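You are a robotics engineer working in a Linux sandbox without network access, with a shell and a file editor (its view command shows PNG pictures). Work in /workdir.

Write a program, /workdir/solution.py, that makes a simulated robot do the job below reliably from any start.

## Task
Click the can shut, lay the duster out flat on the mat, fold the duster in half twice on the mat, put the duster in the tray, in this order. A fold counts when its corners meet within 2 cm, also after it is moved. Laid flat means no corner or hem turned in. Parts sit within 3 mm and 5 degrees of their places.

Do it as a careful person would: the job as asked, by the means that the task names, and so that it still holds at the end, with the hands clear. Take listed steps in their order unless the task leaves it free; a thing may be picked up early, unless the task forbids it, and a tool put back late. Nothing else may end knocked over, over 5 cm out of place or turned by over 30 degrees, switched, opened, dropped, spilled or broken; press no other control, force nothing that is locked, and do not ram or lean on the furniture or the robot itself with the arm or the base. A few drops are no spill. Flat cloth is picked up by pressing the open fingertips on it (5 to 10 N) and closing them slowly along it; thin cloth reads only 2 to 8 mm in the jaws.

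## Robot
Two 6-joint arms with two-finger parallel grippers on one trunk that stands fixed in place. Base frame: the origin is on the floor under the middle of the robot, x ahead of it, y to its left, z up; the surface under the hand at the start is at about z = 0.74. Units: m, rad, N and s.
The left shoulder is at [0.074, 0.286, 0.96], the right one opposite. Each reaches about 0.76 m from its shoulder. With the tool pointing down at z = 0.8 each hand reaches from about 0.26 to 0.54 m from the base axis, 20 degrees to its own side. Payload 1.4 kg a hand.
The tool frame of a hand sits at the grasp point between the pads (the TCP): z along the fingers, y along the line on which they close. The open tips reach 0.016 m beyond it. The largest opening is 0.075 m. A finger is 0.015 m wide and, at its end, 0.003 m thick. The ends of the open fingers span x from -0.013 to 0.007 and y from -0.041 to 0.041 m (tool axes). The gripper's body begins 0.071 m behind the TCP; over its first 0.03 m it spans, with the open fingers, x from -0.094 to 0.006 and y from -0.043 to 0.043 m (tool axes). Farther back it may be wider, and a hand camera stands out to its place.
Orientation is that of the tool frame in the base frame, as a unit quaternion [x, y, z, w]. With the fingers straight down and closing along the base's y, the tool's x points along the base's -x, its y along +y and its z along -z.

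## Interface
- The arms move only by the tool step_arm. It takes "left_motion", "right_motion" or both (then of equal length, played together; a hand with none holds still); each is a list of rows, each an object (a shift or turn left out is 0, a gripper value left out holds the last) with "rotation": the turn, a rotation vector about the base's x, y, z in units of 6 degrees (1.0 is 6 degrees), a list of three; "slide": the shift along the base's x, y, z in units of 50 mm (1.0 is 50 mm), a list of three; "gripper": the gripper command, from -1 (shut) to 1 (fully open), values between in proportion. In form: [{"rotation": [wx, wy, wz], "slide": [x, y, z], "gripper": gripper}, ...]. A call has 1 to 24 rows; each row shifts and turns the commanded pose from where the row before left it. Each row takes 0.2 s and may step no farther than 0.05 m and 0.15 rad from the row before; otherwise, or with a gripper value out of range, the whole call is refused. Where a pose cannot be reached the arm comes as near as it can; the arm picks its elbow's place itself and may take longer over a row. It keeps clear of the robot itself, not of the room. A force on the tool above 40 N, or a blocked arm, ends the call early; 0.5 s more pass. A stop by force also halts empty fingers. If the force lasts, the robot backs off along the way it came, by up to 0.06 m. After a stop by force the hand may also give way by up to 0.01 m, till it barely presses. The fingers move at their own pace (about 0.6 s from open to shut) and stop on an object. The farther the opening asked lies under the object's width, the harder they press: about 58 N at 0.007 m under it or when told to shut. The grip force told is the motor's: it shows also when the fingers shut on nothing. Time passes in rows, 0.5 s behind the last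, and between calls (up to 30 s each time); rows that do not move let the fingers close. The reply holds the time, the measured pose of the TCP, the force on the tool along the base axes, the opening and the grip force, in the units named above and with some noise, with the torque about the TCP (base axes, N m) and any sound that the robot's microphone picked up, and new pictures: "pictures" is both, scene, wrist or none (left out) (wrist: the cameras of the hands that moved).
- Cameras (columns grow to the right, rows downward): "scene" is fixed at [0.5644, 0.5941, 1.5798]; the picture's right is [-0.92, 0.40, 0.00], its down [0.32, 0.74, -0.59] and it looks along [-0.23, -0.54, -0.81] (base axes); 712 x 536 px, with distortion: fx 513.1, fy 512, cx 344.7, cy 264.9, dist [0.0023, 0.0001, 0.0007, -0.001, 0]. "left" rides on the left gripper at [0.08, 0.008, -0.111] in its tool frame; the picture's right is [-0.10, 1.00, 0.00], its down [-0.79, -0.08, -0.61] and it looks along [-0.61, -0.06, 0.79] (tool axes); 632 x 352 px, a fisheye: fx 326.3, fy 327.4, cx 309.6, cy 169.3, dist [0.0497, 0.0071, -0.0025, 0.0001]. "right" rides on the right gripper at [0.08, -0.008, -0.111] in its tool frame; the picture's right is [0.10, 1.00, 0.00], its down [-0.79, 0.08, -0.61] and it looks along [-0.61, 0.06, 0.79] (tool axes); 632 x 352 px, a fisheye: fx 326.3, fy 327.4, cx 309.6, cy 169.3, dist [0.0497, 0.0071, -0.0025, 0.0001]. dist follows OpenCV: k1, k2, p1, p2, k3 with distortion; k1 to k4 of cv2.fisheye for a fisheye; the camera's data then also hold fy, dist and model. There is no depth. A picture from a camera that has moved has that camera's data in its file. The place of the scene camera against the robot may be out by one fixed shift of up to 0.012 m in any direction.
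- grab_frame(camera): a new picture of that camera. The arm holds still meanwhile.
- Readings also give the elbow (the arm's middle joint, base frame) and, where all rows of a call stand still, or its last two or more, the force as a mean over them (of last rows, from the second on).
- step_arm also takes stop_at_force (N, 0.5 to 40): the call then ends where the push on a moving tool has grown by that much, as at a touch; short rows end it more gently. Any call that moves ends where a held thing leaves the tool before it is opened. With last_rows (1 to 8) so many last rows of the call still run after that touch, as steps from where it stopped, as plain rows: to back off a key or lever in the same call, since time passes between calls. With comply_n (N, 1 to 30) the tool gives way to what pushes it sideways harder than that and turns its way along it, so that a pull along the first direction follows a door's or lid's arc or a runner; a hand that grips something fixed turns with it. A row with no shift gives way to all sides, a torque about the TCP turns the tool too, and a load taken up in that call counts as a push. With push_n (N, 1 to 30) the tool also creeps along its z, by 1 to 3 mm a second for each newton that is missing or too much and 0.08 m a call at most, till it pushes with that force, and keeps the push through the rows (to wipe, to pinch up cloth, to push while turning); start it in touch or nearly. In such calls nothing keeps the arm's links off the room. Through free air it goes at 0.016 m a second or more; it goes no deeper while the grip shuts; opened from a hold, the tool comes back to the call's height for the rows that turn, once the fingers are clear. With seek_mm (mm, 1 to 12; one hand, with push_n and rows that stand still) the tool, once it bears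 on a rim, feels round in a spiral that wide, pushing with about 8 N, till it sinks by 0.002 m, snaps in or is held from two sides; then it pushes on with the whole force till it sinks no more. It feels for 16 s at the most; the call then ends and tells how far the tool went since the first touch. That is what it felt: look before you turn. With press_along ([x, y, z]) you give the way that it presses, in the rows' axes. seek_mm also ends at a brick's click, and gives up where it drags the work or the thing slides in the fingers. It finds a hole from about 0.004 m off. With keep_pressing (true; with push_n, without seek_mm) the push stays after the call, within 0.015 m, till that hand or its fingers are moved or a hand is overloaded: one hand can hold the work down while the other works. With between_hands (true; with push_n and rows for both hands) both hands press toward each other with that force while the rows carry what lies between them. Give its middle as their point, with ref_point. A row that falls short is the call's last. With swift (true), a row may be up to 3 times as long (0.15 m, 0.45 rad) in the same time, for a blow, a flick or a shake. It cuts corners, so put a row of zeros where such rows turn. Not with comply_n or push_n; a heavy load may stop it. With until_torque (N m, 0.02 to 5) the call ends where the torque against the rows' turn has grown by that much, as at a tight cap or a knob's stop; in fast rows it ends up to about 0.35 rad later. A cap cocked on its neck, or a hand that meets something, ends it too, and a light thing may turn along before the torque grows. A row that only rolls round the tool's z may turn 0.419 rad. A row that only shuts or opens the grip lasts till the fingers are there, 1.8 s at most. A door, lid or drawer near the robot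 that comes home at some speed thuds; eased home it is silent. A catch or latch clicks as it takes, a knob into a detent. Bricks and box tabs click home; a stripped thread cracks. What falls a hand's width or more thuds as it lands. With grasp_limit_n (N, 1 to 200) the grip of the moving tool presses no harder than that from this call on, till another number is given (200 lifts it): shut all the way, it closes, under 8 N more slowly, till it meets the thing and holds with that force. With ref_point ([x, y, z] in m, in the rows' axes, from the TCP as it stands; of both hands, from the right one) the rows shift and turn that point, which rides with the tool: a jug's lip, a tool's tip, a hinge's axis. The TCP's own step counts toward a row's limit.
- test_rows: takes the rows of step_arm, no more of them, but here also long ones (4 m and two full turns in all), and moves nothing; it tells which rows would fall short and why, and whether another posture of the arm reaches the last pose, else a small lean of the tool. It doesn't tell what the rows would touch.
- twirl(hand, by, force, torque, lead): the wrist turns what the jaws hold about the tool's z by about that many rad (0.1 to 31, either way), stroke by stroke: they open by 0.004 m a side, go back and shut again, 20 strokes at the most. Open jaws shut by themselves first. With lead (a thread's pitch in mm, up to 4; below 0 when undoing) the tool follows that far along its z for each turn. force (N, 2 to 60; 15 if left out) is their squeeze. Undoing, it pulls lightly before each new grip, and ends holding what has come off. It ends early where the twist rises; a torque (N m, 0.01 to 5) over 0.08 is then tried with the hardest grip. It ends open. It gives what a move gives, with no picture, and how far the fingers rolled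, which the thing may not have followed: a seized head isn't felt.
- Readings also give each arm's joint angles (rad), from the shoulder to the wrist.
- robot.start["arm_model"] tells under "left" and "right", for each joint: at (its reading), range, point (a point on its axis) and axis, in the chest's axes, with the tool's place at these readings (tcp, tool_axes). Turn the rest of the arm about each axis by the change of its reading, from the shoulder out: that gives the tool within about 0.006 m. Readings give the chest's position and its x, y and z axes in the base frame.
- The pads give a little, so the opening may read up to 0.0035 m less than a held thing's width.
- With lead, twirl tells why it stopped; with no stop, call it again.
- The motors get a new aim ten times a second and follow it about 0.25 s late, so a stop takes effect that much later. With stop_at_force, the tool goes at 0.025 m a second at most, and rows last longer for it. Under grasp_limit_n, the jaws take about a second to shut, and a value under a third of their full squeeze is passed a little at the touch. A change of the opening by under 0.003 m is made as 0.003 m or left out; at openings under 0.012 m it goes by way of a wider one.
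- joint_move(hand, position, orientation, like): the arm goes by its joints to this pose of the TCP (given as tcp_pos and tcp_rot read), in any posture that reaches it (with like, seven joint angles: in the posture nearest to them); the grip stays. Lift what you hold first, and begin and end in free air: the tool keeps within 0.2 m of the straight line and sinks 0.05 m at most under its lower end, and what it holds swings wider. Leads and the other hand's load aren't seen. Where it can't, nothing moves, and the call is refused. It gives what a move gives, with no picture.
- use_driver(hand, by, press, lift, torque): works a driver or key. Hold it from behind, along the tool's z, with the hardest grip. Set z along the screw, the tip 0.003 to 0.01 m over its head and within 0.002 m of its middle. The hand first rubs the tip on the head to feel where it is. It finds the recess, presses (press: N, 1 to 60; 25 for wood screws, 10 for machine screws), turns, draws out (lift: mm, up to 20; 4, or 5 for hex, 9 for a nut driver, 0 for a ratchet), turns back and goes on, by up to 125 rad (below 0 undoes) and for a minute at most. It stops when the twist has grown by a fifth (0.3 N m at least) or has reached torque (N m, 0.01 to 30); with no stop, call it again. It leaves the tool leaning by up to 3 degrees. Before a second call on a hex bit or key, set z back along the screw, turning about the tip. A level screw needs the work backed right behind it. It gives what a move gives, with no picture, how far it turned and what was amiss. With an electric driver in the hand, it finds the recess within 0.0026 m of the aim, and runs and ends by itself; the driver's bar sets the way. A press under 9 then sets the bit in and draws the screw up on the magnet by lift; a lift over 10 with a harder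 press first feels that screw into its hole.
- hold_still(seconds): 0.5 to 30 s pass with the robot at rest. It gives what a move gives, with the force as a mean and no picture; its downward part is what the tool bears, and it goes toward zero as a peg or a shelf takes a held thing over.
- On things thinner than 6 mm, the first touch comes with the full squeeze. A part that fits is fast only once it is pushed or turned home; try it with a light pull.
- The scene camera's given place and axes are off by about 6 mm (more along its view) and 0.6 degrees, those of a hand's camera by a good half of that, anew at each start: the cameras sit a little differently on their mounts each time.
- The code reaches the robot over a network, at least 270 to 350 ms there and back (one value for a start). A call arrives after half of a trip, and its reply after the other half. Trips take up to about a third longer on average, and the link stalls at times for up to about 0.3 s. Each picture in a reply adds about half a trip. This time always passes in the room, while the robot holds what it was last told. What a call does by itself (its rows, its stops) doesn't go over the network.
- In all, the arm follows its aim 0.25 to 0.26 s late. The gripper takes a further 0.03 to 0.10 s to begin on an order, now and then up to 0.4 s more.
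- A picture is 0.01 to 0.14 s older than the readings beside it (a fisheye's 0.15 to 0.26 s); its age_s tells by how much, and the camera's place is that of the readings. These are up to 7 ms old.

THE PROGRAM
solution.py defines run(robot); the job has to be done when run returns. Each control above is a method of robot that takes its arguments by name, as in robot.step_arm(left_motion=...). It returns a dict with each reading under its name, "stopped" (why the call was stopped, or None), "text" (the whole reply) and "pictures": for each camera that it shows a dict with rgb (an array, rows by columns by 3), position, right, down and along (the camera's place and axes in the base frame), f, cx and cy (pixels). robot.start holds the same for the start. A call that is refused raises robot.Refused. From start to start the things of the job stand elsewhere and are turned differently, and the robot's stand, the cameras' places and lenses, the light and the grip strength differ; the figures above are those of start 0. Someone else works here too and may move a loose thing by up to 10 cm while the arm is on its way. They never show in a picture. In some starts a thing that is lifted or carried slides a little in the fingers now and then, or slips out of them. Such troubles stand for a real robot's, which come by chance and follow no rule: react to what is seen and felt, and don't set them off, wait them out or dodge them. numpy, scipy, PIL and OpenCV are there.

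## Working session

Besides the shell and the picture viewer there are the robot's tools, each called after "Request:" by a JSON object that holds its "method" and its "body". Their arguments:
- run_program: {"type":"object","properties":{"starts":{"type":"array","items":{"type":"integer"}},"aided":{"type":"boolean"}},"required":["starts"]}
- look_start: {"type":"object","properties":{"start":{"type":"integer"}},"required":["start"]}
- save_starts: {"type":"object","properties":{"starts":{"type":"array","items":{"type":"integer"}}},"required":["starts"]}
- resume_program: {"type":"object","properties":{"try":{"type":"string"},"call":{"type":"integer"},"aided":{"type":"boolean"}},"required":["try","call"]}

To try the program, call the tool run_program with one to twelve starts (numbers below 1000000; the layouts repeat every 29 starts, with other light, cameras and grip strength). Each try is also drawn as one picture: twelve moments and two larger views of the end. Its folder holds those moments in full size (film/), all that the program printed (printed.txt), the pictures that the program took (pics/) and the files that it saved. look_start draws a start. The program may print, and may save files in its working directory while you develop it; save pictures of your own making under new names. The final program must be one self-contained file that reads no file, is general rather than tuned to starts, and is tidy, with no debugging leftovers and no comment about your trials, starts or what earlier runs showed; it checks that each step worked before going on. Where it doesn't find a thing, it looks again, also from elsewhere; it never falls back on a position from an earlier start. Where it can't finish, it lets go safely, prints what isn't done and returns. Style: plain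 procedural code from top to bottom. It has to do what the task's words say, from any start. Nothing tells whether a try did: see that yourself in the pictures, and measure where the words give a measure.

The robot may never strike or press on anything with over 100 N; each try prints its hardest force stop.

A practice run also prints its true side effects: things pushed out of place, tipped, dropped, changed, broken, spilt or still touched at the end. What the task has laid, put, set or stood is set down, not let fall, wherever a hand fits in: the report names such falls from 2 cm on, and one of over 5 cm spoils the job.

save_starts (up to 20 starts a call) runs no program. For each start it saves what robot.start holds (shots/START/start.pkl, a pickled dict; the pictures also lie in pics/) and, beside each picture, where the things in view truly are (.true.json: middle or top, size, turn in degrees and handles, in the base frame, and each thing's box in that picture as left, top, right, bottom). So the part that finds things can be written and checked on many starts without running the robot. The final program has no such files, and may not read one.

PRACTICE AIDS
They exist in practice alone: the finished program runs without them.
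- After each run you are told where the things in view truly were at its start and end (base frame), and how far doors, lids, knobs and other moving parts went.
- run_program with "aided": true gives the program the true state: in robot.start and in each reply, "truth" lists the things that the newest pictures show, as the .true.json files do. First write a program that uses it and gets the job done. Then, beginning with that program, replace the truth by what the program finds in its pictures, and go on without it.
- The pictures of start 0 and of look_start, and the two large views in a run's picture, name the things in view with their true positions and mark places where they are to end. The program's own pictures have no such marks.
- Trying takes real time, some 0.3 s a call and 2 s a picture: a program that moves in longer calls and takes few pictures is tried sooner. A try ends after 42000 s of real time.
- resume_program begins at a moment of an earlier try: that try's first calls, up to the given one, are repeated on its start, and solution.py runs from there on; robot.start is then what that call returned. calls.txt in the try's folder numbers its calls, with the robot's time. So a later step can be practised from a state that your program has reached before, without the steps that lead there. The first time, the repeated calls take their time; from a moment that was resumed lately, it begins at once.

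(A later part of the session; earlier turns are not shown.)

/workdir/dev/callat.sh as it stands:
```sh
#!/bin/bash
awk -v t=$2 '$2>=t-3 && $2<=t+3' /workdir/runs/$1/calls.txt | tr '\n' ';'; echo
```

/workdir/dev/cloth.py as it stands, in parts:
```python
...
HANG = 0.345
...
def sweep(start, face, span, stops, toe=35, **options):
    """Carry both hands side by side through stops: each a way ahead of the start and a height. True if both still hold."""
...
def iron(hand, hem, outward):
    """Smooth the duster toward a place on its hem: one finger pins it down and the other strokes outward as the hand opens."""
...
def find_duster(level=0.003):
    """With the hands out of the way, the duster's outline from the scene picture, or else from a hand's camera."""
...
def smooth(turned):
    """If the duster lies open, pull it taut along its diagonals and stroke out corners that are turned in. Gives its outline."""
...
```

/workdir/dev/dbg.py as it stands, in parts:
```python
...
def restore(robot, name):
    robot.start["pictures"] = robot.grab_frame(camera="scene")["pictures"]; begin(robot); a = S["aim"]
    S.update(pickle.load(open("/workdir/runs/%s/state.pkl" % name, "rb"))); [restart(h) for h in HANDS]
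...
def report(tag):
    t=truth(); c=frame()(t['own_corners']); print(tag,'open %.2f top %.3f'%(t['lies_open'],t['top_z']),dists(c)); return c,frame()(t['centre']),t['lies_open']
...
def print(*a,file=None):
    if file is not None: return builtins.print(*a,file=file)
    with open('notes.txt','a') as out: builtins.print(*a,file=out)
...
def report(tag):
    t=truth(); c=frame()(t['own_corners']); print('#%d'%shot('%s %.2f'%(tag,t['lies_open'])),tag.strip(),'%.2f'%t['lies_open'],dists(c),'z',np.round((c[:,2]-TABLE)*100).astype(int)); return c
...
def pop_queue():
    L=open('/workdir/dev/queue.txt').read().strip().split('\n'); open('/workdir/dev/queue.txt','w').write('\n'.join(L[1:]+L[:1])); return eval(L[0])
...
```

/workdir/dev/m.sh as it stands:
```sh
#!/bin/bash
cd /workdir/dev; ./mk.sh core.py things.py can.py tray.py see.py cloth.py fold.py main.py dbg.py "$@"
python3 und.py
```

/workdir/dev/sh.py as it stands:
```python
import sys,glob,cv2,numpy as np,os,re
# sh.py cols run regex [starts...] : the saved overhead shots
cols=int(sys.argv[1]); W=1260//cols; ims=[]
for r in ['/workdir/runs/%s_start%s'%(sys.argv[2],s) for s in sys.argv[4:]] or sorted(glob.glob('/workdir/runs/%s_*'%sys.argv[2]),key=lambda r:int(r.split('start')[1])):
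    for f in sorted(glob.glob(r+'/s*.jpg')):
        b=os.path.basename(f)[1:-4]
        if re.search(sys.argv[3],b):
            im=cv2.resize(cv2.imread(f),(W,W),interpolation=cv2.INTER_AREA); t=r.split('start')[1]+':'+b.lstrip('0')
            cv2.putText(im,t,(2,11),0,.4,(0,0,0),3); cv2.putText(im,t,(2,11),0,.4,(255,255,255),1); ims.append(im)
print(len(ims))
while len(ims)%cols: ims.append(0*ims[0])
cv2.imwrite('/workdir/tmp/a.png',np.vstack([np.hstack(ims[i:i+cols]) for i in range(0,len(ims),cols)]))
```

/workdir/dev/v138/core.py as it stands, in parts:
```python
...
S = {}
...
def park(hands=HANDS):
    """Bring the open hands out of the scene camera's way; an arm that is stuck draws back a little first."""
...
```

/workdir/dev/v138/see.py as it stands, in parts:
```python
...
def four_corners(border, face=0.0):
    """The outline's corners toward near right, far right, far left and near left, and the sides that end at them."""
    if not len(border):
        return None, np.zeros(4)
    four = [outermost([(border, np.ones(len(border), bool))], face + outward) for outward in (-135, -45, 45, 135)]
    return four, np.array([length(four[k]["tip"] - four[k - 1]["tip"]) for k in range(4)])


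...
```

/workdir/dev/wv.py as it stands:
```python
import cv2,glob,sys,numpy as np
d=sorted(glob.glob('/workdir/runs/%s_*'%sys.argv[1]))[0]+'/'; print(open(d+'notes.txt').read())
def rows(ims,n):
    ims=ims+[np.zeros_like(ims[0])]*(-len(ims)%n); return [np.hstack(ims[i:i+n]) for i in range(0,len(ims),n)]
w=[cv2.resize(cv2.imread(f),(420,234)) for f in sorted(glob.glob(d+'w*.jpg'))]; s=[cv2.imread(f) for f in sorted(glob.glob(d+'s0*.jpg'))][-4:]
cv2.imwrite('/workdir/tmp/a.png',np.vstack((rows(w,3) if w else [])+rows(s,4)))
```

Request:
{"method": "resume_program", "body": {"try": "141_start141", "call": 178, "aided": true}}

```text
start 141: the program ran to its end; ended at 457 s after 24 calls; force stops 0; side effects: none; picture: runs/142_start141/film.png
truly, at the start (base frame, m): wax can middle [0.404, -0.12, 0.759], turned 11.0 degrees; wax can lid middle [0.319, -0.197, 0.746], turned 72.0 degrees; duster middle [0.549, -0.21, 0.759], its own corners [[0.487, -0.192, 0.741], [0.477, -0.282, 0.752], [0.594, -0.165, 0.744], [0.561, -0.095, 0.744]], 25% lying open; mat top [0.46, 0.105, 0.74], turned -90.0 degrees; tray top [0.425, 0.307, 0.744], turned -79.0 degrees; crayon middle [0.371, -0.361, 0.748], turned -20.0 degrees; tray middle [0.425, 0.307, 0.755], turned -79.0 degrees
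truly, at the end (base frame, m): wax can middle [0.404, -0.12, 0.759], turned 11.0 degrees; wax can lid middle [0.404, -0.12, 0.777], turned 76.0 degrees; duster middle [0.475, 0.088, 0.742], its own corners [[0.565, 0.239, 0.75], [0.57, -0.049, 0.753], [0.339, -0.067, 0.744], [0.35, 0.211, 0.746]], 88% lying open; mat top [0.46, 0.105, 0.74], turned -90.0 degrees; tray top [0.423, 0.426, 0.744], turned -90.0 degrees; crayon middle [0.371, -0.361, 0.748], turned -20.0 degrees; tray middle [0.423, 0.426, 0.755], turned -90.0 degrees; blue shorts middle [0.475, -0.625, 0.766], its own corners (two of the hem, then the upper outer ends) [[0.503, -0.548, 0.741], [0.511, -0.725, 0.741], [0.47, -0.614, 0.761], [0.5, -0.605, 0.768]], the middle of its top edge [0.515, -0.554, 0.765], 21% lying open
```

```bash
cd /workdir/dev; python3 wv.py 142; cut -c1-200 ../runs/142_*/log.txt | head -6
```

```text
{'t1': 60, 't2': 105, 's': 0.018, 'e': 0.32}
#3 laid 0.84 [29, 23, 28, 22, 39, 33] z [2 1 0 0]
#4 spread 0.88 [29, 23, 28, 22, 38, 34] z [1 1 0 1]

412 sweep<run l [269 241 351] d[ 1 -1 -6] y-33 p25 r8.6 f[2 1 2] o1.8 r [264 -28 352] d[ 6  2 -7] y38 p29 r9.1 f[1 2 3] o2.0  
416 sweep<run l [349 244 184] d[ 1 -4 -4] y-60 p0 r1.3 f[-2  0 -1] o1.8 r [343 -31 185] d[ 7  6 -5] y60 p5 r-0.9 f[-3 -2 -2] o2.0  
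418 sweep<run l [489 248  83] d[ 1  0 -3] y-105 p1 r1.2 f[-4  0 -1] o1.6 r [486 -37  86] d[ 4  3 -6] y-255 p3 r-6.7 f[-4 -2  0] o2.1  
421 sweep<run l [587 249  15] d[ 3  0 -3] y-105 p-0 r5.5 f[-6  0  2] o1.6 r [582 -36  20] d[ 8  2 -8] y-256 p5 r-20.8 f[-5 -3  0] o2.1  
423 set_down<run l [587 250  15] d[ 3 -1  0] y-105 p0 r5.4 f[-2  0  0] o1.6 r [583 -37  20] d[ 7  2 -5] y-256 p5 r-20.8 f[-2 -1  0] o2.1  
425 release<set_down l [587 251  16] d[ 3 -2 -1] y-105 p-0 r5.4 f[4 0 0] o15.7 r [583 -38  21] d[ 7  3 -6] y-256 p5 r-21.0 f[3 2 0] o16.1  
```

View /workdir/tmp/a.png

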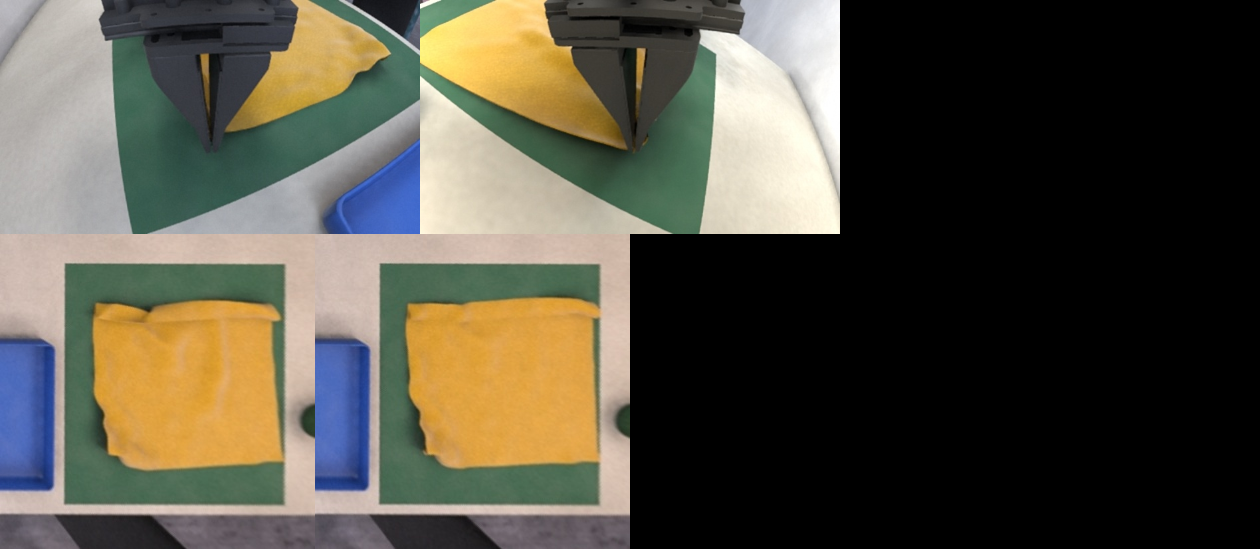

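```bash
cd /workdir/dev; ./callat.sh 141_start141 424; cat > e66.py <<'E'
V={}; LIMIT=9999
def setup(): pass
def run(robot):
    V.update(pop_queue()); restore(robot, "141_start141"); print(V); span=0.265
    start = np.array([0.27, S["mat"][1]])
    sweep(start, 0, span, [(0.0, HANG)])
    sweep(start, 0, span, [(0.0, 0.26), (0.08, 0.18)])
    sweep(start, 0, span + 0.018, [(0.22, 0.08), (0.28, 0.035), (0.315, 0.012)], 60)
    four, sides = four_corners(find_duster()[0]); report("laid"); print(sides)
    for hand, share in (("right", 0.12), ("left", 0.5), ("left", 0.88)):
        iron(hand, four[1]["point"] + share * (four[2]["point"] - four[1]["point"]) + [0.02, 0], 0)
        park([hand]); report("iron")
    smooth(True)
E
./m.sh e66.py
```

```text
183 422.1 s step_arm;184 424.2 s step_arm;
dups ['play', 'fold_once', 'run', 'report', 'pairs']
shadow cloth in layer_gap
undefined run {'refusal'}
```

Request:
{"method": "resume_program", "body": {"try": "141_start141", "call": 178, "aided": true}}

```text
start 141: the program ran to its end; ended at 558 s after 62 calls; force stops 0; side effects: none; picture: runs/143_start141/film.png
truly, at the start (base frame, m): wax can middle [0.404, -0.12, 0.759], turned 11.0 degrees; wax can lid middle [0.319, -0.197, 0.746], turned 72.0 degrees; duster middle [0.549, -0.21, 0.759], its own corners [[0.487, -0.192, 0.741], [0.477, -0.282, 0.752], [0.594, -0.165, 0.744], [0.561, -0.095, 0.744]], 25% lying open; mat top [0.46, 0.105, 0.74], turned -90.0 degrees; tray top [0.425, 0.307, 0.744], turned -79.0 degrees; crayon middle [0.371, -0.361, 0.748], turned -20.0 degrees; tray middle [0.425, 0.307, 0.755], turned -79.0 degrees
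truly, at the end (base frame, m): wax can middle [0.404, -0.12, 0.759], turned 11.0 degrees; wax can lid middle [0.404, -0.12, 0.777], turned 76.0 degrees; duster middle [0.466, 0.121, 0.743], its own corners [[0.592, 0.275, 0.747], [0.575, -0.004, 0.754], [0.359, -0.052, 0.744], [0.306, 0.234, 0.755]], 87% lying open; mat top [0.46, 0.105, 0.74], turned -90.0 degrees; tray top [0.423, 0.426, 0.744], turned -90.0 degrees; crayon middle [0.371, -0.361, 0.748], turned -20.0 degrees; tray middle [0.423, 0.426, 0.755], turned -90.0 degrees; blue shorts middle [0.475, -0.625, 0.766], its own corners (two of the hem, then the upper outer ends) [[0.503, -0.548, 0.741], [0.511, -0.725, 0.741], [0.47, -0.614, 0.761], [0.5, -0.605, 0.768]], the middle of its top edge [0.515, -0.554, 0.765], 21% lying open
```

```bash
cd /workdir/dev; cat ../runs/143_*/notes.txt; python3 sh.py 5 143 .
```

```text
{'t1': 60, 't2': 105, 's': 0.018, 'e': 0.32}
#1 laid 0.88 [29, 23, 28, 22, 38, 35] z [2 2 0 1]
[0.277 0.232 0.31  0.263]
#2 iron 0.88 [28, 25, 28, 22, 38, 36] z [2 3 0 1]
#3 iron 0.88 [28, 25, 28, 22, 37, 36] z [2 3 0 1]
#4 iron 0.87 [28, 22, 28, 28, 41, 34] z [1 0 0 1]
flat? 0.860 [0.276 0.246 0.276 0.293] [0.399 0.365] [(89, 1), (180, 20), (77, 6), (121, 0)] -0.010
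#5 truly t=492 0.87 [28, 22, 28, 28, 41, 34] z [1 0 0 1]
 side e1e3
flat? 0.838 [0.29  0.252 0.274 0.283] [0.396 0.367] [(89, 1), (36, 0), (76, 7), (88, 8)] -0.012
#6 truly t=531 0.86 [27, 24, 29, 28, 40, 36] z [1 1 0 1]
 side s
6
```

View /workdir/tmp/a.png

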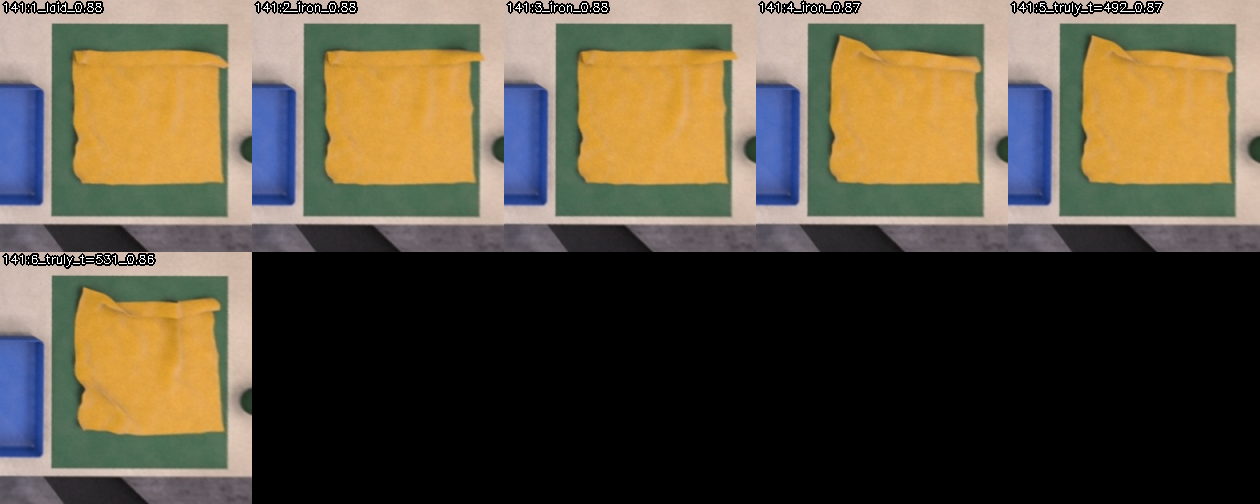

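```bash
cd /workdir/dev; wc -l core.py things.py can.py tray.py see.py cloth.py fold.py main.py; cat m.sh mk.sh; cat e51.py; cat main.py
```

```text
  629 core.py
  110 things.py
  143 can.py
   67 tray.py
  146 see.py
  449 cloth.py
  214 fold.py
   70 main.py
 1828 total
#!/bin/bash
cd /workdir/dev; ./mk.sh core.py things.py can.py tray.py see.py cloth.py fold.py main.py dbg.py "$@"
python3 und.py
#!/bin/bash
cd /workdir/dev; cat "$@" > ../solution.py; python3 - <<'P'
import ast,builtins,collections
src=open('/workdir/solution.py').read(); t=ast.parse(src)
c=collections.Counter(n.name for n in t.body if isinstance(n,ast.FunctionDef))
print('dups',[k for k,v in c.items() if v>1])
g={}; exec(src,g)
import symtable
def walk(s):
    for y in s.get_symbols():
        if y.is_global() and y.is_referenced() and y.get_name() not in g and not hasattr(builtins,y.get_name()): print('undefined',y.get_name(),'in',s.get_name())
        if s.get_type()=='function' and y.is_local() and y.get_name() in c: print('shadow',y.get_name(),'in',s.get_name())
    for k in s.get_children(): walk(k)
walk(symtable.symtable(src,'s','exec'))
P
V={}; LIMIT=620
def setup(): pass


# ---------------------------------------------------------------- the job

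STEPS = ("click the can shut", "lay the duster out flat", "fold the duster in half twice", "put the duster in the tray")


def fold_and_stow():
    """One go at the duster, from however it lies. The number of steps that are done is kept up to date."""
    S["done"], four = 1, lay_flat()
    mark("flat %s" % bool(four)) #dbg
    if four is None:
        return
    S["done"] = 2
    if not fold_once(four):
        return
    for attempt in range(3):
        ends = find_strip()
        mark("once") #dbg
        if ends is None or fold_again(*ends, attempt):
            break
    for attempt in range(3):
        four = square_corners(find_duster()[0])
        if four is None or not corners_meet(four):
            S["done"] = 2
            return
        S["done"], four = 3, square_corners(find_duster()[0]) or four
        mark("twice") #dbg
        if stow(four, attempt):
            mark("stowed") #dbg
            S["done"] = 4 if lies_in_tray() else 2
            return


def do_job():
    if not (survey() and close_can()):
        return
    mark("can") #dbg
    S["done"] = 1
    for attempt in range(8):
        S["meet"] = min(0.0155 + 0.001 * attempt, 0.0185)
        if S["reply"]["time"] > LIMIT: return #dbg
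        slide_can()
        park()
        clear_mat()
        mark("tray") #dbg
        if "tray" in S:
            fold_and_stow()
        set_down()
        if S["done"] == len(STEPS):
            break
    if "tray_home" in S and S["done"] == len(STEPS):
        move_tray(lambda tray: S["tray_home"], np.zeros((0, 3)), 0.015)
        pairs("home") #dbg


def run(robot):
    begin(robot)
    setup() #dbg
    try:
        do_job()
    except robot.Refused as refusal:
        print("The robot refused a move:", refusal)
        for hand in HANDS:
            restart(hand)
        if S["done"] == 0 and "lid_from" in S:
            put_lid_down("right")
        set_down()
    missing = STEPS[S["done"]:]
    print("Not done: " + ", ".join(missing) + "." if missing else "The job is done.")
```

```bash
cd /workdir/dev; cat cloth.py
```

```text
# ---------------------------------------------------------------- holding the duster

PRESS = {"push_n": 7, "press_along": [0, 0, -1]}
AWKWARD = 3.5
HANG = 0.345


def obstacles(hand):
    """Posts on the can, the tray and the other hand."""
    other = OTHER[hand]
    return np.vstack([ring(S["can"], 0.03, 0.045), tray_posts(*S["tray"]), hand_points(*pose(other), opening(other))])


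def facing(hand, xy, yaw, lean=0, width=0.04):
    """The cheapest way to stand on a point with the fingers facing about along yaw: its cost and the hand's turn."""
    p, posts, best = above(xy, 0.0), obstacles(hand), (np.inf, None)
    for off in (0, 15, -15, 30, -30, 45, -45):
        if abs(off) / 30 < best[0]:
            R = posed(hand, p, yaw + off, lean)[1]
            cost = (abs(off) / 30 + 4 * (1 + R[2, 2]) + 30 * max(0, 0.2 - margin(hand, p, R))
                    + 300 * max(0, 0.015 - clearance(hand_points(p, R, width), posts)))
            best = min(best, (cost, R), key=lambda choice: choice[0])
    return best


def tilted(R, way, degrees):
    """The hand's turn with its side toward this way raised."""
    return rot(np.radians(degrees) * np.r_[way[1], -way[0], 0]) @ R


def pinch(hand, xy, R, width=0.04, level=0.008):
    """Press the open fingertips down, close them slowly and lift a little."""
    if not lower(hand, above(xy, level), R, widths={hand: width}):
        return False
    press([hand], width, 5, **PRESS)
    z, roll = height(hand), np.degrees(pose(hand)[1][2, 1]); off = (pose(hand)[0][:2] - xy) @ R[:2, :2] * 1000 #dbg
    shut([hand], 6, **PRESS)
    S["pinched"] = pose(hand)[0][:2]
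    move({hand: (above(aim(hand)[0], 0.02), R)}, 0.012, rest=1)
    print(" pinch %s %s w %.0f roll %.1f/%.1f lean %.0f off %.0f %.0f z %.1f up %.0f o %.1f" % (hand, sys._getframe(1).f_code.co_name, width * 1000, np.degrees(R[2, 1]), roll, np.degrees(np.arcsin(-R[2, 0])), *off, z * 1000, height(hand) * 1000, opening(hand) * 1000)) #dbg
    return holding([hand]) and opening(hand) > 0.0012


def take_corner(hand, corner, bite):
    """Pinch a corner this far in from its tip, after a close look at it; a miss is followed by another kind of bite."""
    for deeper, width, tilt in ((0, 0.058, 0), (0.003, 0.045, 0), (0.004, 0.06, 2), (0.006, 0.06, -2)):
        cost, R = facing(hand, corner["point"], corner["inward"], width=width)
        if cost > AWKWARD:
            continue
        parts = duster_borders(hover(hand, corner["point"], R, 0.07, width), corner["point"], 0.1)
        corner = outermost(parts, corner["inward"] + 180, corner["point"], 0.04)
        if corner is None:
            return False
        if pinch(hand, corner["point"] + (bite + deeper) * direction(corner["inward"]), tilted(R, R[:, 1], tilt), width):
            return True
    return False


def take_tip(hand, tip, inward):
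    """Creep up on a tip that stands out of the heap till the fingers catch its very end."""
    outward = -direction(inward)
    for distance in (0.14, 0.06):
        cost, R = facing(hand, tip + 0.01 * outward, inward, 20)
        if cost > AWKWARD:
            return False
        border, sure = duster_border(hover(hand, tip, R, distance), tip, 0.12, 0.012)
        near = border[sure & (np.linalg.norm(border - tip, axis=1) < 0.3 * distance)]
        if not len(near):
            return False
        tip = near[np.argmax(near @ outward)]
    ahead = unit(-R[:2, 0])
    if not lower(hand, above(tip - 0.014 * ahead, 0.004), R):
        return False
    for k in range(7):
        if shut([hand]) and opening(hand) > 0.0014:
            print(" crept", k, opening(hand)) #dbg
            return True
        grip([hand], [0.04])
        settle({hand: (above(tip + (0.005 * k - 0.009) * ahead, 0.004), R)}, 0, 1)
    return False


def take_end(hand, corner):
    """Take a corner by its very tip, or else by a pinch."""
    return take_tip(hand, corner["point"], corner["inward"]) or take_corner(hand, corner, 0.004)


def take_patch(hand, xy, level):
    """Pinch up whatever lies on top at a point."""
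    cost, R = facing(hand, xy, heading(xy - shoulder(hand)[:2]))
    travel({hand: (above(xy, 0.08), R)}, 0.1, {hand: 0.04})
    return cost < AWKWARD and pinch(hand, xy, R, level=level)


def side_by_side(middle, face, span, level, toe=35):
    """Poses for both hands, level and turned toward each other."""
    return {hand: reaching(hand, above(middle + side * span / 2 * direction(face + 90), level), tool(face - side * toe))
            for hand, side in SIDE.items()}


def sweep(start, face, span, stops, toe=35, **options):
    """Carry both hands side by side through stops: each a way ahead of the start and a height. True if both still hold."""
    paths, last = {hand: [] for hand in HANDS}, {hand: aim(hand) for hand in HANDS}
    for ahead, level in stops:
        goals = side_by_side(start + ahead * direction(face), face, span, level, toe)
        rows = max(len(line(hand, last[hand], goals[hand], 0.025)) for hand in HANDS)
        for hand in HANDS:
            paths[hand] += line(hand, last[hand], goals[hand], rows=rows)
        last = goals
    play({hand: path + [None] * 2 for hand, path in paths.items()}, **options)
    return holding(HANDS)


def carry(hand, start, way, yaw, stops, **options):
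    """Take one hand through stops: each a way from the start and a height."""
    path, last = [], aim(hand)
    for ahead, level in stops:
        goal = reaching(hand, *posed(hand, above(start + ahead * way, level), yaw))
        path, last = path + line(hand, last, goal, 0.018), goal
    return play({hand: path + [None] * 2}, **options)


def release(hands, width=0.016):
    grip(hands, [width] * 3)
    move({hand: reaching(hand, aim(hand)[0] - 0.06 * aim(hand)[1][:, 2], aim(hand)[1]) for hand in hands}, 0.015)


def stand(goals, width):
    """Bring the hands just over these poses, ready to press down."""
    travel({hand: (p + 0.035 * UP, R) for hand, (p, R) in goals.items()}, 0.08, {hand: width for hand in goals})
    return settle({hand: (p + 0.025 * UP, R) for hand, (p, R) in goals.items()}, 0.004, loose=0.012)


def iron(hand, hem, outward):
    """Smooth the duster toward a place on its hem: one finger pins it down and the other strokes outward as the hand opens."""
    way, gaps = direction(outward), np.linspace(0, 0.072, 9)[1:]
    pin = above(hem - 0.066 * way, 0.003)
    yaw = heading(pin - shoulder(hand))
    if stand({hand: (pin, tilted(posed(hand, pin, yaw + wrap(outward + 90 - yaw, 180), most=40)[1], way, 3.5))}, 0) and press([hand], 0, 9, **PRESS):
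        p, R = aim(hand)
        play({hand: [(p + np.r_[gap / 2 * way, 0.025 * gap], R) for gap in gaps] + [None]}, {hand: gaps}, **PRESS)
    move({hand: (above(pose(hand)[0], 0.06), aim(hand)[1])}, 0.02)


def spread(corners):
    """Undo the pinch at corners: stand astride the ridge that it left and open the fingers."""
    spots = {hand: c["point"] + 0.03 * direction(c["inward"]) for hand, c in corners.items()}
    turns = {hand: facing(hand, spots[hand], wrap(c["inward"], 180), width=0.05) for hand, c in corners.items()}
    goals = {hand: (above(spots[hand], 0.003), R) for hand, (cost, R) in turns.items() if cost < AWKWARD}
    if goals:
        if stand(goals, 0.02):
            press(goals, 0.02, 9, **PRESS)
            grip(goals, [0.03, 0.04] + [0.05] * 4, **PRESS)
        shift(goals, 0.08 * UP, 0.02)


def set_down():
    """Lower what the hands still hold of the duster, let go of it and draw the hands back."""
    hands = [hand for hand in HANDS if holding([hand])]
    if hands:
        move({hand: reaching(hand, above(aim(hand)[0], 0.015), aim(hand)[1]) for hand in hands}, 0.025, rest=1)
        release(hands)
    park()


# ---------------------------------------------------------------- laying the duster flat

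def near_edge():
    return max(S["mat"][0] - S["mat"][3] + 0.02, 0.245)


def between_hands():
    return (aim("left")[0] + aim("right")[0])[:2] / 2


def find_duster(level=0.003):
    """With the hands out of the way, the duster's outline from the scene picture, or else from a hand's camera."""
    set_down()
    centre, view = S["mat"][:2], look()
    can, score = find_disc(view, LID, S["can"], 0.15, 0.045)
    S["can"] = can if score > 0.35 else S["can"]
    border, sure = duster_border(view, centre + [0.02, 0], 0.48, level)
    for hand, spot in (("right", (0.05, -0.22)), ("left", (0, 0)), ("right", (0, -0.4)), ("left", (0, 0.3))):
        if area_of(border) > 0.06 and sure.mean() > 0.5:
            break
        seen = duster_border(overlook(hand, centre + spot), centre + spot, 0.3, level)
        border, sure = max((border, sure), seen, key=lambda found: area_of(found[0]))
        park([hand])
    return border, sure


def take_two(four):
    """Take the two near corners of a duster that lies mostly open."""
    face = heading(four[3]["tip"] - four[0]["tip"]) - 90
    return abs(wrap(face)) < 40 and all(take_corner(hand, dict(corner, inward=face - 45 * SIDE[hand]), 0.004)
                                        for hand, corner in (("right", four[0]), ("left", four[3])))


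def take_top(border, outward):
    """Take only the top layer of a folded duster, inside the corner that points this way; gives the hand, or None."""
    tip = border[np.argmax(border @ direction(outward))]
    for inside in (0.045, 0.07, 0.1):
        spot = tip - inside * direction(outward)
        hand = "right" if length(spot - shoulder("right")[:2]) < 0.52 else "left"
        if take_patch(hand, spot, 0.02):
            return hand
        park([hand])
    return None


def take_one(border, sure, attempt):
    """Take a corner that lies clear, else a tip of the heap or its middle; gives the hand, or None."""
    middle = border.mean(0)
    corners = [(facing(hand, c["tip"], c["inward"])[0] + SIDE[hand] - 10 * min(c["hems"]), hand, c)
               for c in corners_of(border, sure) if c["clean"] and area_of(border) > 0.55 for hand in HANDS]
    for _, hand, corner in sorted(corners, key=lambda choice: choice[0])[:2]:
        if take_corner(hand, corner, 0.008):
            return hand
        park()
    hand = min(HANDS, key=lambda hand: length(middle - shoulder(hand)[:2]) + (0.12, 0.12, -0.02)[attempt % 3] * SIDE[hand])
    seen = duster_border(overlook(hand, middle, 0.2), middle, 0.19, 0.015)[0] if area_of(border) < 0.33 else border
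    if area_of(seen) < 0.06:
        return None
    middle = (seen.min(0) + seen.max(0)) / 2
    for turn in np.roll([-135, 180, -90, 135], -attempt)[:3]:
        tip = seen[np.argmax(seen @ direction(turn * -SIDE[hand]))]
        if take_end(hand, {"point": tip, "inward": heading(middle - tip)}):
            return hand
    return hand if take_patch(hand, middle, 0.03) else None


def trail(hand, start, way, yaw, stops):
    """Let the duster hang from one hand, then draw it onto the mat so that its lowest point, a corner, trails behind."""
    if height(hand) < 0.2:
        move({hand: reaching(hand, above(aim(hand)[0], 0.13), aim(hand)[1])}, 0.03)
        move({hand: posed(hand, above(aim(hand)[0], 0.2), heading(aim(hand)[0] - shoulder(hand)), 10, 60)}, 0.03)
    move({hand: posed(hand, above((start + aim(hand)[0][:2]) / 2, 0.42), yaw, 30, 70)}, 0.03)
    move({hand: posed(hand, above(start, 0.43), yaw, 30, 70)}, 0.03, rest=4)
    report(" hang") #dbg
    for along, level in stops:
        move({hand: posed(hand, above(start + along * direction(way), level), yaw, 20, 70)}, 0.025)
    return holding([hand])


def regrip(hand):
    """Lay the duster down away from the robot and take the corner that trails; gives the hand, or None."""
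    start = np.array([0.3, min(S["mat"][1] - 0.05, 0.11)])
    trail(hand, start, 0, heading(start + [0.15, 0] - shoulder(hand)[:2]), [(0.0, 0.39), (0.08, 0.31), (0.25, 0.13), (0.3, 0.04)])
    tail = outermost([find_duster()], 180)
    print(" regrip", tail and (tail["tip"], round(tail["angle"]), tail["hems"])) #dbg
    for hand in ("right", "left"):
        if tail and take_end(hand, tail):
            return hand
        park([hand])
    return None


def take_hem(least):
    """Trail the duster from the right hand and, if it is long enough, take a hem near the trailing corner with the left."""
    start = np.array([S["mat"][0] / 2 + 0.19, min(S["mat"][1] + 0.13, 0.265)])
    if not trail("right", start, -100, 70, [(0.0, 0.39), (0.1, 0.32), (0.31, 0.13)]):
        return False
    spot, held = start - [0, 0.01], pose("right")[0][:2]
    parts = duster_borders(hover("left", spot, posed("left", above(spot, 0.1), -80)[1], 0.17), spot, 0.19)
    tail = outermost(parts, 80)
    print(" tail", tail and (tail["tip"], round(tail["angle"]), tail["hems"], round(length(tail["point"] - held), 3))) #dbg
    if tail is None or length(tail["point"] - held) < least:
        return False
    side = 0 if tail["hems"][1] < 0.05 < tail["hems"][0] else 1
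    border = np.vstack([border for border, _ in parts])
    spot = border[np.argmin(np.linalg.norm(border - tail["point"] - 0.06 * tail["ways"][side], axis=1))]
    inward = direction(heading(spot - tail["point"]) + (90, -90)[side])
    cost, R = facing("left", spot, heading(held - spot))
    if cost > AWKWARD:
        return False
    travel({"left": (above(spot + 0.012 * inward, 0.04), R)}, 0.06, {"left": 0.04})
    return any(pinch("left", spot + bite * inward, tilted(R, R[:, 1] * (R[:2, 1] @ inward), tilt))
               for bite, tilt in ((0.008, 3), (0.024, 0), (0.012, 5)))


def take_neighbour():
    """Hang the duster between a corner and the far hem, lay the corner that hangs lowest on the mat and take it instead of the hem."""
    start = np.array([near_edge(), S["mat"][1]])
    sweep(start, 0, 0.26, [(0.06, 0.2)], 60)
    sweep(start, 0, 0.3, [(0.0, 0.27)], 60)
    if not sweep(start, 0, 0.3, [(0.0, 0.24), (0.1, 0.17), (0.27, 0.05)], 50):
        return False
    move({"left": reaching("left", aim("left")[0] - 0.03 * UP, aim("left")[1])}, 0.015, rest=1)
    grip(["left"], [0.02, 0.04, 0.04])
    spot, held = start + [0.07, 0], pose("right")[0][:2]
    corner = outermost(duster_borders(hover("left", spot, posed("left", above(spot, 0.1), -30)[1], 0.16), spot, 0.19), 170)
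    print(" next", corner and (corner["tip"], round(corner["angle"]), corner["hems"], round(length(corner["tip"] - held), 3))); report(" wedge") #dbg
    return corner is not None and length(corner["point"] - held) > 0.17 and take_corner("left", corner, 0.008)


def open_out(hand):
    """From any hold on the duster, work on till the hands hold two neighbouring corners."""
    for least in (0.27, 0.27, 0.26, 0.2):
        if hand == "right" and take_hem(least):
            return take_neighbour()
        park([OTHER[hand]])
        hand = holding([hand]) and regrip(hand)
        if not hand:
            break
    return False


def leave_corners(right, left):
    """Let go of the duster and, if it lies open, undo the pinch at these two of its four corners."""
    border, _ = find_duster()
    if area_of(border) > 0.8:
        four, _ = four_corners(border)
        spread({"right": four[right], "left": four[left]})


def lay_out(span):
    """Let the duster hang from two corners far out, then draw it flat onto the mat toward the robot."""
    start = np.array([max(S["mat"][0] - S["mat"][3] + 0.032, 0.262), S["mat"][1] + 0.005])
    far = next((ahead for ahead in np.arange(0.38, 0.28, -0.01)
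                if min(margin(hand, *goal) for hand, goal in side_by_side(start + [ahead, 0], 0, span, 0.3).items()) > 0.15), 0.28)
    sweep(between_hands(), 0, span - 0.025, [(0.03, 0.15)])
    if sweep(start, 0, span - 0.01, [(far - 0.27, 0.32)]):
        sweep(start, 0, span, [(far, 0.3), (far - 0.01, 0.25), (far - 0.15, 0.17), (0.13, 0.095)])
        sweep(start, 0, span + 0.018, [(0.06, 0.04), (0.0, 0.012)])
    leave_corners(0, 3)


def turn_over(span):
    """Let the duster hang from two corners and draw it flat away from the robot, so that its other face is up."""
    start = np.array([0.27, S["mat"][1]])
    if sweep(between_hands(), 0, span, [(0.06, 0.15), (0.08, HANG)]):
        sweep(start, 0, span, [(0.0, HANG)])
        sweep(start, 0, span, [(0.0, 0.26), (0.08, 0.18)])
        sweep(start, 0, span + 0.018, [(0.23, 0.08), (0.3, 0.035), (0.34, 0.012)], 60)
    leave_corners(1, 2)


def best_side(four, sides, stuck):
    """The side to hang the duster from, counted from the near one: it has true corners, and the duster is short across it."""
    faults = [abs(sides[k] - HEM + 0.007) + 0.5 * (sides[k - 1] + sides[k - 3])
              + sum(0.0003 * min(abs(c["angle"] - 90), 40) for c in (four[k - 1], four[k])) for k in range(4)]
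    print(" faults", (np.array(faults) - 0.29) * 1000) #dbg
    return int(np.argmin(np.add(faults, [0.2 if stuck else -0.02, 0.008, 1, 0])))


def steer(four, by, diagonal):
    """Press on the corners of a diagonal and steer the duster to the mat's middle, turning it by this angle and pulling it taut."""
    right, left = four[diagonal]["point"], four[diagonal + 2]["point"]
    middle, goal = (right + left) / 2, np.array([max(S["mat"][0] - 0.03, 0.394), S["mat"][1]])
    radius, paths = length(left - right) / 2 - 0.045, {hand: [] for hand in HANDS}
    for t in np.linspace(0, 1, 5 + 4 * int(abs(by) / 25)):
        for hand, side in SIDE.items():
            spot = middle + t * (goal - middle) + side * radius * direction(heading(left - right) + t * by)
            paths[hand].append(reaching(hand, above(spot, 0.0), tool((t - 0.5) * by - 15 * side)))
    going = stand({hand: paths[hand][0] for hand in HANDS}, 0) and press(HANDS, 0, 10, **PRESS)
    for k in range(1, len(paths["left"]), 4):
        going = going and play({hand: [(np.r_[p[:2], aim(hand)[0][2]], R) for p, R in paths[hand][k:k + 4]] for hand in HANDS}, **PRESS)
    ends = {hand: goal + side * (radius + 0.012) * direction(heading(left - right) + by) for hand, side in SIDE.items()}
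    for _ in range(2):
        lag = {hand: np.clip(ends[hand] - pose(hand)[0][:2], -0.02, 0.02) for hand in HANDS}
        going = going and move({hand: (aim(hand)[0] + np.r_[lag[hand], 0], aim(hand)[1]) for hand in HANDS}, 0.006, rest=1, **PRESS)
    move({hand: (np.r_[pose(hand)[0][:2], aim(hand)[0][2]], aim(hand)[1]) for hand in HANDS}, 0.02)
    shift(HANDS, 0.08 * UP, 0.02)


def turned_in(border):
    """The corners that an open duster lacks, by number: where its outline ends there, and which way the tip should point."""
    (middle, _, turn), ears = cv2.minAreaRect(border.astype(np.float32)), {}
    for k, corner in enumerate(four_corners(border)[0]):
        outward = wrap(turn, 90) - 135 + 90 * k
        reach = ((border - middle) @ direction(outward)).max()
        if corner["blunt"] > 0.008 or corner["angle"] > 110 or reach < 0.184:
            ears[k] = middle + reach * direction(outward), outward
    return ears


def diagonals(four):
    return [four[k + 2]["point"] - four[k]["point"] for k in (0, 1)]


def lies_flat(border, least):
    """Whether an outline is that of the whole duster, with no corner or hem turned in."""
    four, sides = four_corners(border)
    if four: print("flat? %.3f" % area_of(border), sides, np.array([*map(length, diagonals(four))]), [(round(c["angle"]), round(c["blunt"] * 1000)) for c in four], "%.3f" % beyond_mat(border)); report(" truly t=%.0f" % S["reply"]["time"]) #dbg
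    return (area_of(border) > least and sides.min() > 0.26 and min(map(length, diagonals(four))) > 0.385
            and (area_of(border) > least + 0.025 or not turned_in(border)))


def well_placed(border, over):
    """Whether an outline lies square on the mat, give or take this much, where both hands can take its near corners."""
    right, _, _, left = (corner["point"] for corner in four_corners(border)[0])
    return beyond_mat(border) < over and min(right[0], left[0]) > 0.232 and abs(heading(left - right) - 90) < 25


def smooth(turned):
    """If the duster lies open, pull it taut along its diagonals and stroke out corners that are turned in. Gives its outline."""
    (border, sure), diagonal, strokes = find_duster(), None, [0] * 4
    for turn in range(4):
        if area_of(border) < (0.8, 0.82, 0.87, 0.9)[turn] or (lies_flat(border, 0.945 - 0.005 * turn) and well_placed(border, 0.004)):
            break
        four, _ = four_corners(border)
        stroking = turn % 2 != turned or area_of(border) > 0.94
        ears = {k: ear for k, ear in turned_in(border).items() if stroking and strokes[k] < 2}
        print(" side", "".join("e%d" % k for k in ears) or "s") #dbg
        for k, (end, outward) in ears.items():
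            iron(HANDS[k < 2], end + (0.012, 0.026)[strokes[k]] * direction(outward), outward)
            park([HANDS[k < 2]])
            strokes[k] += 1
        if not ears:
            diagonal = int(np.argmin([*map(length, diagonals(four))])) if diagonal is None else 1 - diagonal
            steer(four, 90 - heading(sum(diagonals(four))), diagonal)
        border, sure = find_duster()
    return border, sure


def lay_flat():
    """Work the duster open till it lies flat on the mat within both hands' reach; gives its corners, or None."""
    passes, before, near_misses, tucked_under, doubled = 0, 0.0, 0, False, S.pop("doubled", None)
    for attempt in range(12):
        if S["reply"]["time"] > LIMIT: return None #dbg
        (border, sure), tucked_under = smooth(tucked_under), False
        if not len(border):
            continue
        (four, sides), area = four_corners(border), area_of(border)
        if lies_flat(border, max(0.895, 0.925 - 0.01 * near_misses)) and well_placed(border, 0.012):
            return four
        near_misses += area > 0.895
        if area > min(0.56 + 0.07 * passes, 0.8) and sides.max() > 0.25:
            side = best_side(four, sides, area < before + 0.3 * (0.95 - before))
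            by = wrap(90 - heading(four[side - 1]["tip"] - four[side]["tip"]))
            tucked_under = area > 0.82 and bool({1, 2} & {(k - side) % 4 for k in turned_in(border)})
            print(" side", "NRFL"[side] + "O" * tucked_under, round(by)) #dbg
            if abs(by) > 30 or min(four[0]["point"][0], four[3]["point"][0]) < 0.232:
                steer(four, np.clip(by, -100, 100), int(by < -20))
                four, sides = four_corners(find_duster()[0])
                report(" turned") #dbg
            passes, before, doubled = passes + 1, 0.0 if side else area, None
            if 0.18 < sides[0] < 0.33 and take_two(four):
                (turn_over if tucked_under else lay_out)(np.clip(sides[0], 0.245, 0.265))
        else:
            in_tray = length(border.mean(0) - S["tray"][0]) < 0.08
            hand = take_top(border, doubled or -135) if doubled or in_tray else take_one(border, sure, attempt)
            passes, before, doubled = 0, 0.0, None
            if hand and open_out(hand):
                lay_out(0.258)
                doubled = 135
    return None
```

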